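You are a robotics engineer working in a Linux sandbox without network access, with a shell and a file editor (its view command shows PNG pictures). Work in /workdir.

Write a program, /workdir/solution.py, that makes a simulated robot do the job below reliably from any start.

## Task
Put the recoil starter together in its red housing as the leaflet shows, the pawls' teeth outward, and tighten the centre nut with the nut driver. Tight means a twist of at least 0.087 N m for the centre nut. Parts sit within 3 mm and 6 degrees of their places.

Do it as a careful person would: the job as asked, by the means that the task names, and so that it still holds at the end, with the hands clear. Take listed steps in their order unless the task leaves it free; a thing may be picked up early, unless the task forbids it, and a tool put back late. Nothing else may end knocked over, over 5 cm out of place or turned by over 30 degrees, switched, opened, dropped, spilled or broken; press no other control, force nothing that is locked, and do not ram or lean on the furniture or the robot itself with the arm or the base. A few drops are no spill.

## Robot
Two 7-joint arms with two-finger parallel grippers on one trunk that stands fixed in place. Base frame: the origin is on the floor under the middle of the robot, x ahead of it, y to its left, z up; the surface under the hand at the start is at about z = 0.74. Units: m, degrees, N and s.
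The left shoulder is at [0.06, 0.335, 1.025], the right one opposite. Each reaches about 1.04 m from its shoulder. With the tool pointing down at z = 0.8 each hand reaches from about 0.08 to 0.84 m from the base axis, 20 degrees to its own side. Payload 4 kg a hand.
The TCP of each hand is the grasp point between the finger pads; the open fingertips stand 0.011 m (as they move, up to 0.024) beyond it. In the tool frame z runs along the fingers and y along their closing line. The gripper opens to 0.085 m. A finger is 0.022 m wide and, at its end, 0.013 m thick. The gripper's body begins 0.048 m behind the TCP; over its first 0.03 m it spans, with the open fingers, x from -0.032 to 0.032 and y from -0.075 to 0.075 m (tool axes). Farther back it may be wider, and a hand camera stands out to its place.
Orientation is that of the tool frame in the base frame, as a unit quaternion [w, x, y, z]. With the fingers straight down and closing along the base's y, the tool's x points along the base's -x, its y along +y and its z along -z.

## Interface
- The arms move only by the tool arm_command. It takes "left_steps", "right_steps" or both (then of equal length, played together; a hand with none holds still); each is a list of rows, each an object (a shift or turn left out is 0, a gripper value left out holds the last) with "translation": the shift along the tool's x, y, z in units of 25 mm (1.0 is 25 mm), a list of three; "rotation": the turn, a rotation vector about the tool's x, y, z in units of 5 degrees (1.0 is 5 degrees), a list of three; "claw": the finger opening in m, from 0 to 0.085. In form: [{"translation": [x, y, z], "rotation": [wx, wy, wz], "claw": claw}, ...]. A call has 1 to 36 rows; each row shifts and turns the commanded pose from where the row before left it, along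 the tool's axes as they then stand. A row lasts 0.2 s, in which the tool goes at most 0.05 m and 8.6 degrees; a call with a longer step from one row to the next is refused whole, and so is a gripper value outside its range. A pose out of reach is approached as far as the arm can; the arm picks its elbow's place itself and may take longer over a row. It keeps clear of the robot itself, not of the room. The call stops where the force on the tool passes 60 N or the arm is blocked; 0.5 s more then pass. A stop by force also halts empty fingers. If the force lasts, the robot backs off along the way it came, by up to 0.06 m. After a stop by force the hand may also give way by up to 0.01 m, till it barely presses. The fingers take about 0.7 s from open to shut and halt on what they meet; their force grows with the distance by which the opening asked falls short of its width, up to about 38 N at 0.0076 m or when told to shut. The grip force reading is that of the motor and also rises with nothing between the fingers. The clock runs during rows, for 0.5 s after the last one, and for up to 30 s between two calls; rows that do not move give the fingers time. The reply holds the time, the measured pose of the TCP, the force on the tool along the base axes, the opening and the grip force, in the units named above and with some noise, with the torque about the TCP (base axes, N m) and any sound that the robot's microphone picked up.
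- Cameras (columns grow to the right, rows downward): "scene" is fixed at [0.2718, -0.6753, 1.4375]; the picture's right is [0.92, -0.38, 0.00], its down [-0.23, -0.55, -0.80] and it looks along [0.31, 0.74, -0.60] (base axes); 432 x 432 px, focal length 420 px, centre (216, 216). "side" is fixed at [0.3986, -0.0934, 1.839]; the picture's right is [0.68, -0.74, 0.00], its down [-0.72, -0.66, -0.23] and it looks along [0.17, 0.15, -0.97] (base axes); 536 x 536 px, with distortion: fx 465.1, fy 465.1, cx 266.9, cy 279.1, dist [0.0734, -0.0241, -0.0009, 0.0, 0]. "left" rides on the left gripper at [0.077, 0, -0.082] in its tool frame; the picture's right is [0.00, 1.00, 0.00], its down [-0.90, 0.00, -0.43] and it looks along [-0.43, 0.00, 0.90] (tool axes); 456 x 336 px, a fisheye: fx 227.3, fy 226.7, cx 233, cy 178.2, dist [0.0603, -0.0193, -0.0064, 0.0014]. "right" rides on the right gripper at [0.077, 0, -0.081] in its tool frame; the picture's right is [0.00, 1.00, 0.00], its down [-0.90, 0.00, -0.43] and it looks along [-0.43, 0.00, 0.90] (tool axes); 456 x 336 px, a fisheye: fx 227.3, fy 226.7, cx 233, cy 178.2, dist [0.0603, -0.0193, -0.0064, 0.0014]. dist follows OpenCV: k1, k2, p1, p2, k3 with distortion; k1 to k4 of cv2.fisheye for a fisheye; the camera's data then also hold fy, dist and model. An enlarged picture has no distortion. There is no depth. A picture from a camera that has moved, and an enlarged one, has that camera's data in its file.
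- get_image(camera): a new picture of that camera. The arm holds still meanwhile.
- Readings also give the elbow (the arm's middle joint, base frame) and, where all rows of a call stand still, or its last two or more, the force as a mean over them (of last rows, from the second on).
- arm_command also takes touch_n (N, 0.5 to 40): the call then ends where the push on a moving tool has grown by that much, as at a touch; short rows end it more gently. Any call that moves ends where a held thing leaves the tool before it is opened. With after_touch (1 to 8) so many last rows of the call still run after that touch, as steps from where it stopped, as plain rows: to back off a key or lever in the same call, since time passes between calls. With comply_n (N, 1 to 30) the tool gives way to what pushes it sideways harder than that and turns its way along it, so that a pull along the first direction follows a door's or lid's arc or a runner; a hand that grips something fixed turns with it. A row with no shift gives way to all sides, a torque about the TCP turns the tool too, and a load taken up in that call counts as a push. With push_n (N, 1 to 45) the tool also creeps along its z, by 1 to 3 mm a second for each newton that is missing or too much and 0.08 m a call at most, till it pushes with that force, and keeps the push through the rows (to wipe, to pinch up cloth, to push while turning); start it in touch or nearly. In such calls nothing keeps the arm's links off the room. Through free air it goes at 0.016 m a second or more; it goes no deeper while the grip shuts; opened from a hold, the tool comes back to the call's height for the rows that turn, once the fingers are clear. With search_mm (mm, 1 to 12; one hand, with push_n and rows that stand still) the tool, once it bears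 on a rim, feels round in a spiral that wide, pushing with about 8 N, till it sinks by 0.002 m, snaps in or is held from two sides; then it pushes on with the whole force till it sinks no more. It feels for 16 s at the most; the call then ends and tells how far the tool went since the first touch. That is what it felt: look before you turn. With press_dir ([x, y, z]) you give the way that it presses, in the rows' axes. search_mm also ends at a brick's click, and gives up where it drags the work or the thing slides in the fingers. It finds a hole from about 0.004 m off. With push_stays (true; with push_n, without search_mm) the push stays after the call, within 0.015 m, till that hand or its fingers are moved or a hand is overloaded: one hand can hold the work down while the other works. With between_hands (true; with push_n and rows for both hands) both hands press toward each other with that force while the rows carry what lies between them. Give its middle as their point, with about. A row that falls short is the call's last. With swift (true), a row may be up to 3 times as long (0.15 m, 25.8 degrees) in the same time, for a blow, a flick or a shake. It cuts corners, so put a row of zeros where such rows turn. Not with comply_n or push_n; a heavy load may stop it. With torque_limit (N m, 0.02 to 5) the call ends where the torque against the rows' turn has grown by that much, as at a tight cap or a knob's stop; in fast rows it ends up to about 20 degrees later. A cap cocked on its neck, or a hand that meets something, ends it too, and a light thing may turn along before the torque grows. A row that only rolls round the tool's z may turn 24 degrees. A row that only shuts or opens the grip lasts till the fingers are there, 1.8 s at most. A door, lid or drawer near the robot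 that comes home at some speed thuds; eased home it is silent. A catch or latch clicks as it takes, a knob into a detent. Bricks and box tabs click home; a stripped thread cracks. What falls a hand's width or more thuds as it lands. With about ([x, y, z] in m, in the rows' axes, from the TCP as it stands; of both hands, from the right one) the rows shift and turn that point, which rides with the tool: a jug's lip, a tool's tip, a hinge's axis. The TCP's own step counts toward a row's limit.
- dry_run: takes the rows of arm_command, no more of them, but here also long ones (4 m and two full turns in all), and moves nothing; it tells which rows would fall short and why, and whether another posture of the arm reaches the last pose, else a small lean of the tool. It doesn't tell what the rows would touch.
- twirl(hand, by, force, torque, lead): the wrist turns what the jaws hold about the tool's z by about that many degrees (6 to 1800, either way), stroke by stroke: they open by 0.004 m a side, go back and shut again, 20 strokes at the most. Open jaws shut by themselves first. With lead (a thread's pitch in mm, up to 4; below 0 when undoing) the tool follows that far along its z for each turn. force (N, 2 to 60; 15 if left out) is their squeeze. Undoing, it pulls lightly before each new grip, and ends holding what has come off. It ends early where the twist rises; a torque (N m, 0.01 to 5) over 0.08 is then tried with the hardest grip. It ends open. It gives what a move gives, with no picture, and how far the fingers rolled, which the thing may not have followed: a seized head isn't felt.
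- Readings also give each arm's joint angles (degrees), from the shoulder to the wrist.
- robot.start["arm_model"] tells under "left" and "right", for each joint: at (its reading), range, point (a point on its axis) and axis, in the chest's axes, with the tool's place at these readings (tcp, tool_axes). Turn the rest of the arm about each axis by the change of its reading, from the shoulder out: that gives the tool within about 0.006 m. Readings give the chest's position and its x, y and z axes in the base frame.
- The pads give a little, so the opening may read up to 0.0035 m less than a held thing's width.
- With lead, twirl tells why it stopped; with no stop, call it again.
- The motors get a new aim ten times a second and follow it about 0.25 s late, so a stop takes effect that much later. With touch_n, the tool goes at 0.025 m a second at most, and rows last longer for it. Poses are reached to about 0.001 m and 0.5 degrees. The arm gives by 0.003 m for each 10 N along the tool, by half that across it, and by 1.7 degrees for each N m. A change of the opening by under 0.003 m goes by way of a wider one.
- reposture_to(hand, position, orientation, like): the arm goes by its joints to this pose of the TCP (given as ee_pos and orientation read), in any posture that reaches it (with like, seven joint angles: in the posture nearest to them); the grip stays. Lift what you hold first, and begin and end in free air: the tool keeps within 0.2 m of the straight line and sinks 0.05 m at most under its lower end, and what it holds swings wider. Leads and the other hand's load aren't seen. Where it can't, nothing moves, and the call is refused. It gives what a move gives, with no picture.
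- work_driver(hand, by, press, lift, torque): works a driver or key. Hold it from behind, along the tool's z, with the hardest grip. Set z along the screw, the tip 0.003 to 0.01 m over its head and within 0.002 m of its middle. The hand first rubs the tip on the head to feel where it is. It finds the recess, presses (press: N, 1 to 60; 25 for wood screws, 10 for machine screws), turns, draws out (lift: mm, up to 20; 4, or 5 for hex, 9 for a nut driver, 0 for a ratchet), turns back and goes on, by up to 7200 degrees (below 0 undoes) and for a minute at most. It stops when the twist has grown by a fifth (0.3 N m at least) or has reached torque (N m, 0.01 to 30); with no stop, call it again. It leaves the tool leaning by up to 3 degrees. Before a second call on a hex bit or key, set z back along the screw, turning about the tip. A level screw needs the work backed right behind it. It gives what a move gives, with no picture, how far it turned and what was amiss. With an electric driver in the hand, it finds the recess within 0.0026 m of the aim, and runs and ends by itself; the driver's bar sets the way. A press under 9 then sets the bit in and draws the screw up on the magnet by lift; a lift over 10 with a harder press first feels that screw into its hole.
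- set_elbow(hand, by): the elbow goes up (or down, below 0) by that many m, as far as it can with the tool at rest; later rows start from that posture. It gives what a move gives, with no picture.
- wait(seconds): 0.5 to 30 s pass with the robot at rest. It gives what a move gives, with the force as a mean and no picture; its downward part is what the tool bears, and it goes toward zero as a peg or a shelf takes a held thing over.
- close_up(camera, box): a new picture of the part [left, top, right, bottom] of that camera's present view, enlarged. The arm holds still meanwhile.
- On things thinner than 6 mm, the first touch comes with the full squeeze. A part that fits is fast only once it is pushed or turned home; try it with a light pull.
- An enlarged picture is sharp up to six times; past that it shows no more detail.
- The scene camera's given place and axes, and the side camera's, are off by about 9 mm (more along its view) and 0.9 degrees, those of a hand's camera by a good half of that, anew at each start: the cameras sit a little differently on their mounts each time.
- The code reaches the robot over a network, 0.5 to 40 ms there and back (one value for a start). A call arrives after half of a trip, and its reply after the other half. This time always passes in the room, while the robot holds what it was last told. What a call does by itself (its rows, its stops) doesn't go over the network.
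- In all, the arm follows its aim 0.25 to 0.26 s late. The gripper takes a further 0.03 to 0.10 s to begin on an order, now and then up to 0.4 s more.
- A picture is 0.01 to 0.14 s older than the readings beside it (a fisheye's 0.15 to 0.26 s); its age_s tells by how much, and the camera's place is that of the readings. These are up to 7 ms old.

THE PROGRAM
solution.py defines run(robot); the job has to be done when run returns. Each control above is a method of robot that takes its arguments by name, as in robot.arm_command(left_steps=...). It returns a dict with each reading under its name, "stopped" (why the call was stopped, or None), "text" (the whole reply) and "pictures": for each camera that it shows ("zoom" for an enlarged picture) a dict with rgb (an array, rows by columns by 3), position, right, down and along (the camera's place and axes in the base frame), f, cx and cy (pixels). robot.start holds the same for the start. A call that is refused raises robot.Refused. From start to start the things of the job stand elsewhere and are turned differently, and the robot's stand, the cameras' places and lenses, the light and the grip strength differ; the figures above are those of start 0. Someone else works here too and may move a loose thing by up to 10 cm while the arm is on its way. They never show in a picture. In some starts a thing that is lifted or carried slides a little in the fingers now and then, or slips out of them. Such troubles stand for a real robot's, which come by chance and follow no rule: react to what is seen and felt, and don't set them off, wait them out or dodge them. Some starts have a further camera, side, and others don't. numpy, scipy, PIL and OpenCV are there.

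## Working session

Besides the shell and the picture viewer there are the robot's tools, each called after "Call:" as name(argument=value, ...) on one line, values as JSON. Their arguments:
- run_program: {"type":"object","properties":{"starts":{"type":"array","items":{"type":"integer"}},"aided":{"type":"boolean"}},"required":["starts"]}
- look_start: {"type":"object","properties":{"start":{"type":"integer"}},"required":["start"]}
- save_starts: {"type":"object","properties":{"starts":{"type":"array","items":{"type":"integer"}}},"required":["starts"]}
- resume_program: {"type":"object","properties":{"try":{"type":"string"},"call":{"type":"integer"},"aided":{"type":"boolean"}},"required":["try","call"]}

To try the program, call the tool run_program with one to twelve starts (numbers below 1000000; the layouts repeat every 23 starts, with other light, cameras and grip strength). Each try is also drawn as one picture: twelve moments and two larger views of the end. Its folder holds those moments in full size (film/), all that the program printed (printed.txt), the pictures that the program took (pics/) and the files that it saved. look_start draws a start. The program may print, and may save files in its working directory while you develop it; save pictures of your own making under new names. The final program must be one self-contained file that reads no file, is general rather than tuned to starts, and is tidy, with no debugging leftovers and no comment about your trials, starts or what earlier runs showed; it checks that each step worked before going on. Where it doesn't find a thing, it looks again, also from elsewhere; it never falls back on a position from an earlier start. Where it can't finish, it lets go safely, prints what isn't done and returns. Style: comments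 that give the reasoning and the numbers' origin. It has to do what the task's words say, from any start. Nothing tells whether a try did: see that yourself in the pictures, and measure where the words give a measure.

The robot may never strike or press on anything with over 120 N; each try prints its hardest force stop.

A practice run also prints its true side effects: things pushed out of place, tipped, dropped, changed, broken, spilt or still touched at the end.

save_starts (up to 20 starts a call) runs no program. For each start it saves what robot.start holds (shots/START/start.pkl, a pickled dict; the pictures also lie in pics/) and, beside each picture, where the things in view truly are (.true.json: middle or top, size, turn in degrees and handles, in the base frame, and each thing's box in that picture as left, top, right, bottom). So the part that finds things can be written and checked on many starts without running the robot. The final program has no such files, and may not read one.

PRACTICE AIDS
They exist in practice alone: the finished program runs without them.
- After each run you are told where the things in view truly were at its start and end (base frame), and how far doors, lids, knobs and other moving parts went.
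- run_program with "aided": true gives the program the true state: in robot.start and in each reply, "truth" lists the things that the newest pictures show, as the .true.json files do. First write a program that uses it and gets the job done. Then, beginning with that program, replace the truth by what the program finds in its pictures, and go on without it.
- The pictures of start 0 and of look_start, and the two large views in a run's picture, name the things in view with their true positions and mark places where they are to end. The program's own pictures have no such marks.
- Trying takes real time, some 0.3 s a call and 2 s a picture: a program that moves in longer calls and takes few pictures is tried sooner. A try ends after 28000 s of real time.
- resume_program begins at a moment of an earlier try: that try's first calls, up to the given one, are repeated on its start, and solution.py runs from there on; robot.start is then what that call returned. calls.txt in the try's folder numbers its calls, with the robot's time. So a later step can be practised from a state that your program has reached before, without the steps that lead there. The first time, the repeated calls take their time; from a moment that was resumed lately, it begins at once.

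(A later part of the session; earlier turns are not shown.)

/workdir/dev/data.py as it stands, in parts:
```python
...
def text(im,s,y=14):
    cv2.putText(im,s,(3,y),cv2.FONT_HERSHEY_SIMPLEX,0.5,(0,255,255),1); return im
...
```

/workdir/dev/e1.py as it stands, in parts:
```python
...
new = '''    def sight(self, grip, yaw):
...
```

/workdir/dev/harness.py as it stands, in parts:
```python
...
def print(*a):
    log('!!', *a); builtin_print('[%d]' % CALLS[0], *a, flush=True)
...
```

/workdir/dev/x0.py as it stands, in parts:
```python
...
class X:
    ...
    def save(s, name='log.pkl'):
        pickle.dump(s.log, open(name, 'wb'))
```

View /workdir/runs/071_start93/film.png

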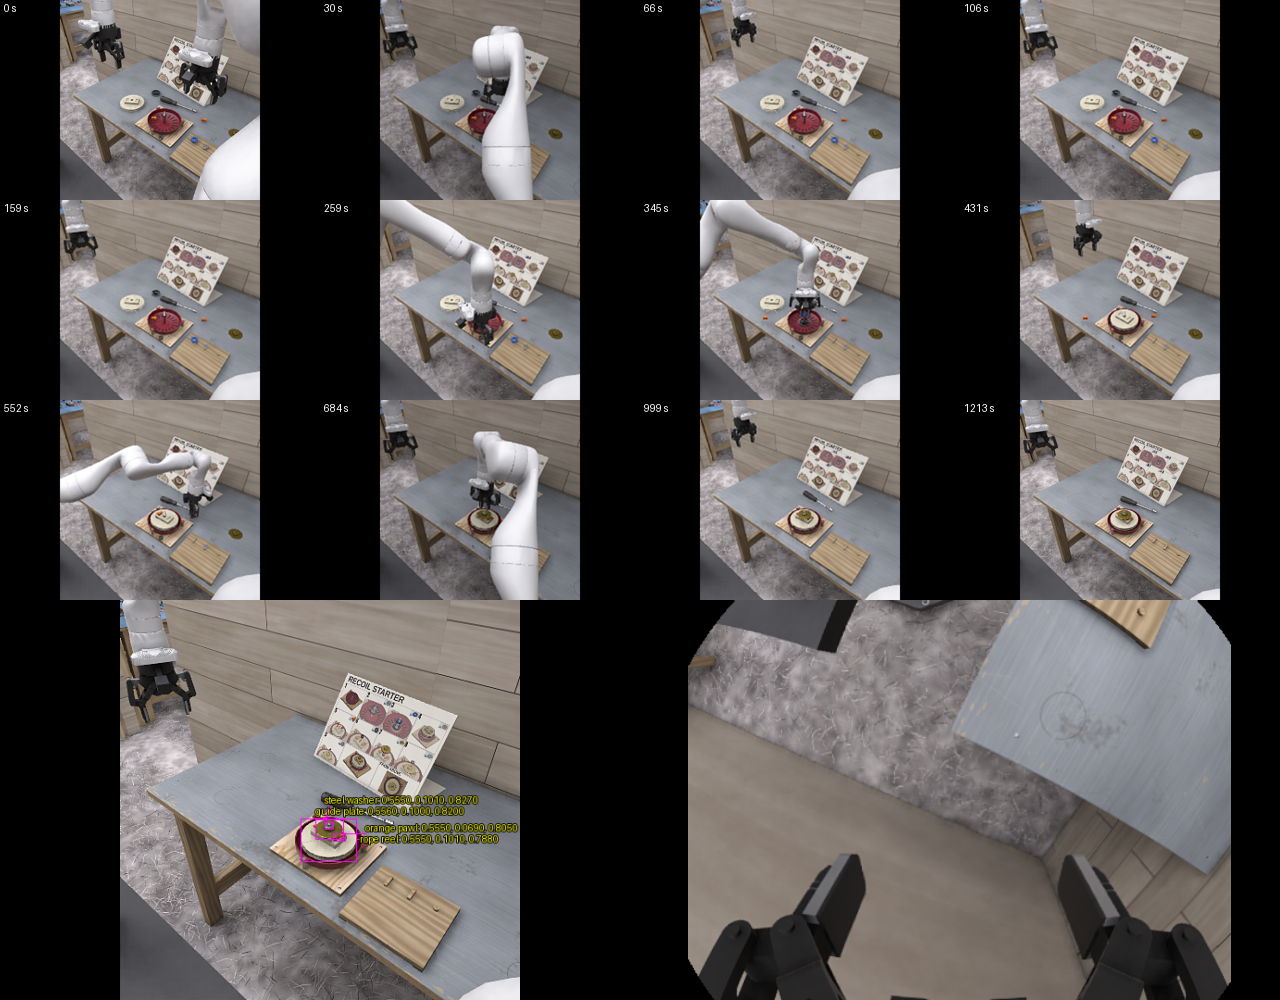

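View /workdir/runs/071_start106/film.png

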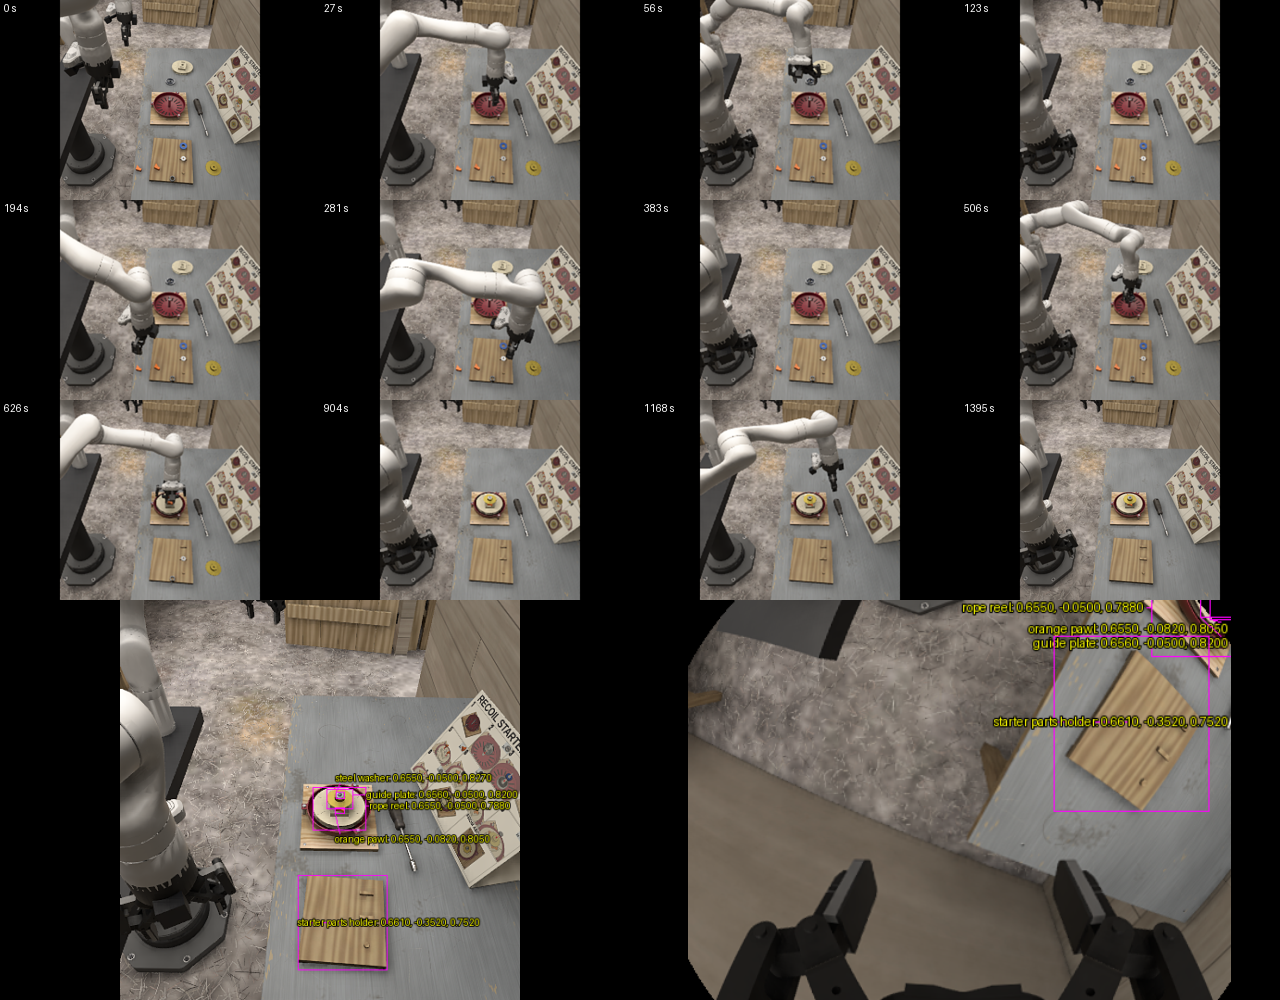

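Call:
run_program(starts=[92,97,98,102,90])

```text
start 92: the program ran to its end; ended at 910 s after 446 calls; force stops 0; side effects: none; picture: runs/072_start92/film.png
truly, at the start (base frame, m): spring cassette middle [0.786, 0.215, 0.746], turned -82.0 degrees; blue thrust washer middle [0.606, -0.195, 0.766], turned -96.0 degrees; rope reel middle [0.55, 0.326, 0.755], turned 129.0 degrees; orange pawl middle [0.548, -0.09, 0.747], turned -138.0 degrees; orange pawl middle [0.467, -0.045, 0.759], turned 25.0 degrees; friction spring middle [0.722, -0.149, 0.746], turned -138.0 degrees; guide plate middle [0.745, -0.275, 0.746], turned -115.0 degrees; steel washer middle [0.599, -0.255, 0.765], turned -96.0 degrees; centre nut middle [0.77, -0.126, 0.742], turned -126.0 degrees; starter parts holder middle [0.55, -0.25, 0.752], turned -96.0 degrees; nut driver middle [0.726, 0.018, 0.755], turned -102.0 degrees
truly, at the end (base frame, m): spring cassette middle [0.555, 0.05, 0.762], turned -102.0 degrees; blue thrust washer middle [0.554, 0.05, 0.77], turned -79.0 degrees; rope reel middle [0.556, 0.05, 0.788], turned 90.0 degrees; orange pawl middle [0.556, 0.018, 0.805], turned -90.0 degrees; orange pawl middle [0.555, 0.082, 0.805], turned 90.0 degrees; friction spring middle [0.556, 0.05, 0.808], turned -159.0 degrees; guide plate middle [0.555, 0.049, 0.82], turned -96.0 degrees; steel washer middle [0.555, 0.049, 0.827], turned -61.0 degrees; centre nut middle [0.555, 0.05, 0.83], turned 93.0 degrees; starter parts holder middle [0.55, -0.25, 0.752], turned -96.0 degrees
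The starter is assembled and its nut is tight.

start 97: the program ran to its end; ended at 1198 s after 588 calls; force stops 0; side effects: none; picture: runs/072_start97/film.png
truly, at the start (base frame, m): spring cassette middle [0.744, 0.36, 0.746], turned 60.0 degrees; blue thrust washer middle [0.55, -0.136, 0.766], turned -90.0 degrees; rope reel middle [0.517, 0.383, 0.755], turned 49.0 degrees; orange pawl middle [0.44, 0.088, 0.747], turned 27.0 degrees; orange pawl middle [0.609, 0.134, 0.763], turned -79.0 degrees; friction spring middle [0.469, 0.022, 0.758], turned -108.0 degrees; guide plate middle [0.664, -0.172, 0.746], turned 80.0 degrees; steel washer middle [0.55, -0.196, 0.765], turned -90.0 degrees; centre nut middle [0.403, -0.27, 0.742], turned -105.0 degrees; starter parts holder middle [0.5, -0.196, 0.752], turned -90.0 degrees; nut driver middle [0.698, 0.08, 0.755], turned -91.0 degrees
truly, at the end (base frame, m): spring cassette middle [0.555, 0.1, 0.762], turned 37.0 degrees; blue thrust washer middle [0.555, 0.101, 0.77], turned -94.0 degrees; rope reel middle [0.556, 0.1, 0.788], turned 88.0 degrees; orange pawl middle [0.557, 0.132, 0.805], turned 88.0 degrees; orange pawl middle [0.554, 0.068, 0.805], turned -94.0 degrees; friction spring middle [0.556, 0.101, 0.808], turned -77.0 degrees; guide plate middle [0.555, 0.1, 0.82], turned 42.0 degrees; steel washer middle [0.556, 0.1, 0.827], turned -95.0 degrees; centre nut middle [0.555, 0.1, 0.83], turned 31.0 degrees; starter parts holder middle [0.501, -0.196, 0.752], turned -90.0 degrees
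Trying again, as the spring cassette is no longer where it was.
Trying again, as the spring cassette was not where it was thought to be.
Trying again, as the right hand stopped in row 16 (right hand): the held thing left the tool; the commanded pose is now the measured one.
Trying again, as the guide plate was not where it was thought to be.
The starter is assembled and its nut is tight.

start 98: the program ran to its end; ended at 913 s after 430 calls; force stops 0; side effects: none; picture: runs/072_start98/film.png
truly, at the start (base frame, m): spring cassette middle [0.689, 0.257, 0.746], turned 57.0 degrees; blue thrust washer middle [0.519, -0.213, 0.766], turned -83.0 degrees; rope reel middle [0.512, 0.299, 0.755], turned -29.0 degrees; orange pawl middle [0.559, 0.113, 0.759], turned 29.0 degrees; orange pawl middle [0.505, -0.109, 0.759], turned 129.0 degrees; friction spring middle [0.552, -0.133, 0.75], turned -4.0 degrees; guide plate middle [0.636, -0.362, 0.746], turned -13.0 degrees; steel washer middle [0.526, -0.273, 0.765], turned -83.0 degrees; centre nut middle [0.573, -0.415, 0.742], turned 1.0 degrees; starter parts holder middle [0.477, -0.279, 0.752], turned -83.0 degrees; nut driver middle [0.705, 0.023, 0.755], turned -89.0 degrees; leaflet middle [0.859, 0.049, 0.873], turned -93.0 degrees
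truly, at the end (base frame, m): spring cassette middle [0.505, -0.001, 0.762], turned 30.0 degrees; blue thrust washer middle [0.504, -0.001, 0.77], turned -64.0 degrees; rope reel middle [0.505, 0.001, 0.788], turned -90.0 degrees; orange pawl middle [0.505, 0.033, 0.805], turned 90.0 degrees; orange pawl middle [0.505, -0.031, 0.805], turned -90.0 degrees; friction spring middle [0.504, 0.0, 0.808], turned 135.0 degrees; guide plate middle [0.505, 0.001, 0.82], turned 17.0 degrees; steel washer middle [0.504, 0.0, 0.827], turned -43.0 degrees; centre nut middle [0.505, 0.0, 0.83], turned -158.0 degrees; starter parts holder middle [0.477, -0.279, 0.752], turned -83.0 degrees
The starter is assembled and its nut is tight.

start 102: the program ran to its end; ended at 1651 s after 732 calls; force stops 0; side effects: none; picture: runs/072_start102/film.png
truly, at the start (base frame, m): spring cassette middle [0.75, 0.335, 0.746], turned 11.0 degrees; blue thrust washer middle [0.58, -0.16, 0.766], turned -99.0 degrees; rope reel middle [0.532, 0.332, 0.755], turned 56.0 degrees; orange pawl middle [0.596, 0.132, 0.763], turned 136.0 degrees; orange pawl middle [0.686, -0.173, 0.747], turned -14.0 degrees; friction spring middle [0.77, -0.088, 0.746], turned 164.0 degrees; guide plate middle [0.765, -0.22, 0.746], turned 172.0 degrees; steel washer middle [0.571, -0.219, 0.765], turned -99.0 degrees; starter parts holder middle [0.522, -0.211, 0.752], turned -99.0 degrees
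truly, at the end (base frame, m): spring cassette middle [0.556, 0.1, 0.762], turned -8.0 degrees; blue thrust washer middle [0.555, 0.099, 0.77], turned -80.0 degrees; rope reel middle [0.555, 0.101, 0.788], turned 90.0 degrees; orange pawl middle [0.555, 0.133, 0.805], turned 89.0 degrees; orange pawl middle [0.555, 0.069, 0.805], turned -90.0 degrees; friction spring middle [0.555, 0.1, 0.808], turned -161.0 degrees; guide plate middle [0.555, 0.1, 0.82], turned -178.0 degrees; steel washer middle [0.555, 0.101, 0.827], turned -74.0 degrees; centre nut middle [0.555, 0.1, 0.83], turned -130.0 degrees; starter parts holder middle [0.522, -0.211, 0.752], turned -99.0 degrees
Trying again, as the right hand stopped in row 7 (right hand): the held thing left the tool; the commanded pose is now the measured one.
Trying again, as the pawl was not where it was thought to be.
Trying again, as the left hand stopped in row 10 (left hand): the held thing left the tool; the commanded pose is now the measured one.
Trying again, as the left hand stopped in row 12 (left hand): the held thing left the tool; the commanded pose is now the measured one.
Trying again, as the pawl was not where it was thought to be.
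Trying again, as the fingers did not close on the pawl as planned.
The starter is assembled and its nut is tight.

start 90: the program ran to its end; ended at 1061 s after 505 calls; force stops 0; side effects: none; picture: runs/072_start90/film.png
truly, at the start (base frame, m): spring cassette middle [0.74, 0.227, 0.746], turned 28.0 degrees; blue thrust washer middle [0.637, -0.218, 0.766], turned -102.0 degrees; rope reel middle [0.577, 0.255, 0.755], turned 42.0 degrees; orange pawl middle [0.691, -0.417, 0.747], turned -90.0 degrees; orange pawl middle [0.784, -0.214, 0.747], turned -26.0 degrees; friction spring middle [0.836, -0.222, 0.746], turned 7.0 degrees; guide plate middle [0.777, -0.353, 0.746], turned -77.0 degrees; steel washer middle [0.624, -0.277, 0.765], turned -102.0 degrees; centre nut middle [0.545, -0.36, 0.758], turned -153.0 degrees; starter parts holder middle [0.575, -0.266, 0.752], turned -102.0 degrees
truly, at the end (base frame, m): spring cassette middle [0.604, 0.0, 0.762], turned 3.0 degrees; blue thrust washer middle [0.604, 0.0, 0.77], turned -86.0 degrees; rope reel middle [0.605, 0.0, 0.788], turned 88.0 degrees; orange pawl middle [0.603, -0.031, 0.805], turned -92.0 degrees; orange pawl middle [0.606, 0.032, 0.805], turned 88.0 degrees; friction spring middle [0.605, -0.001, 0.808], turned 95.0 degrees; guide plate middle [0.605, 0.0, 0.82], turned -64.0 degrees; steel washer middle [0.604, 0.0, 0.827], turned -84.0 degrees; centre nut middle [0.605, 0.0, 0.83], turned 40.0 degrees; starter parts holder middle [0.575, -0.266, 0.752], turned -102.0 degrees
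Trying again, as the spring cassette is no longer where it was.
Trying again, as the spring cassette was not where it was thought to be.
The starter is assembled and its nut is tight.
```

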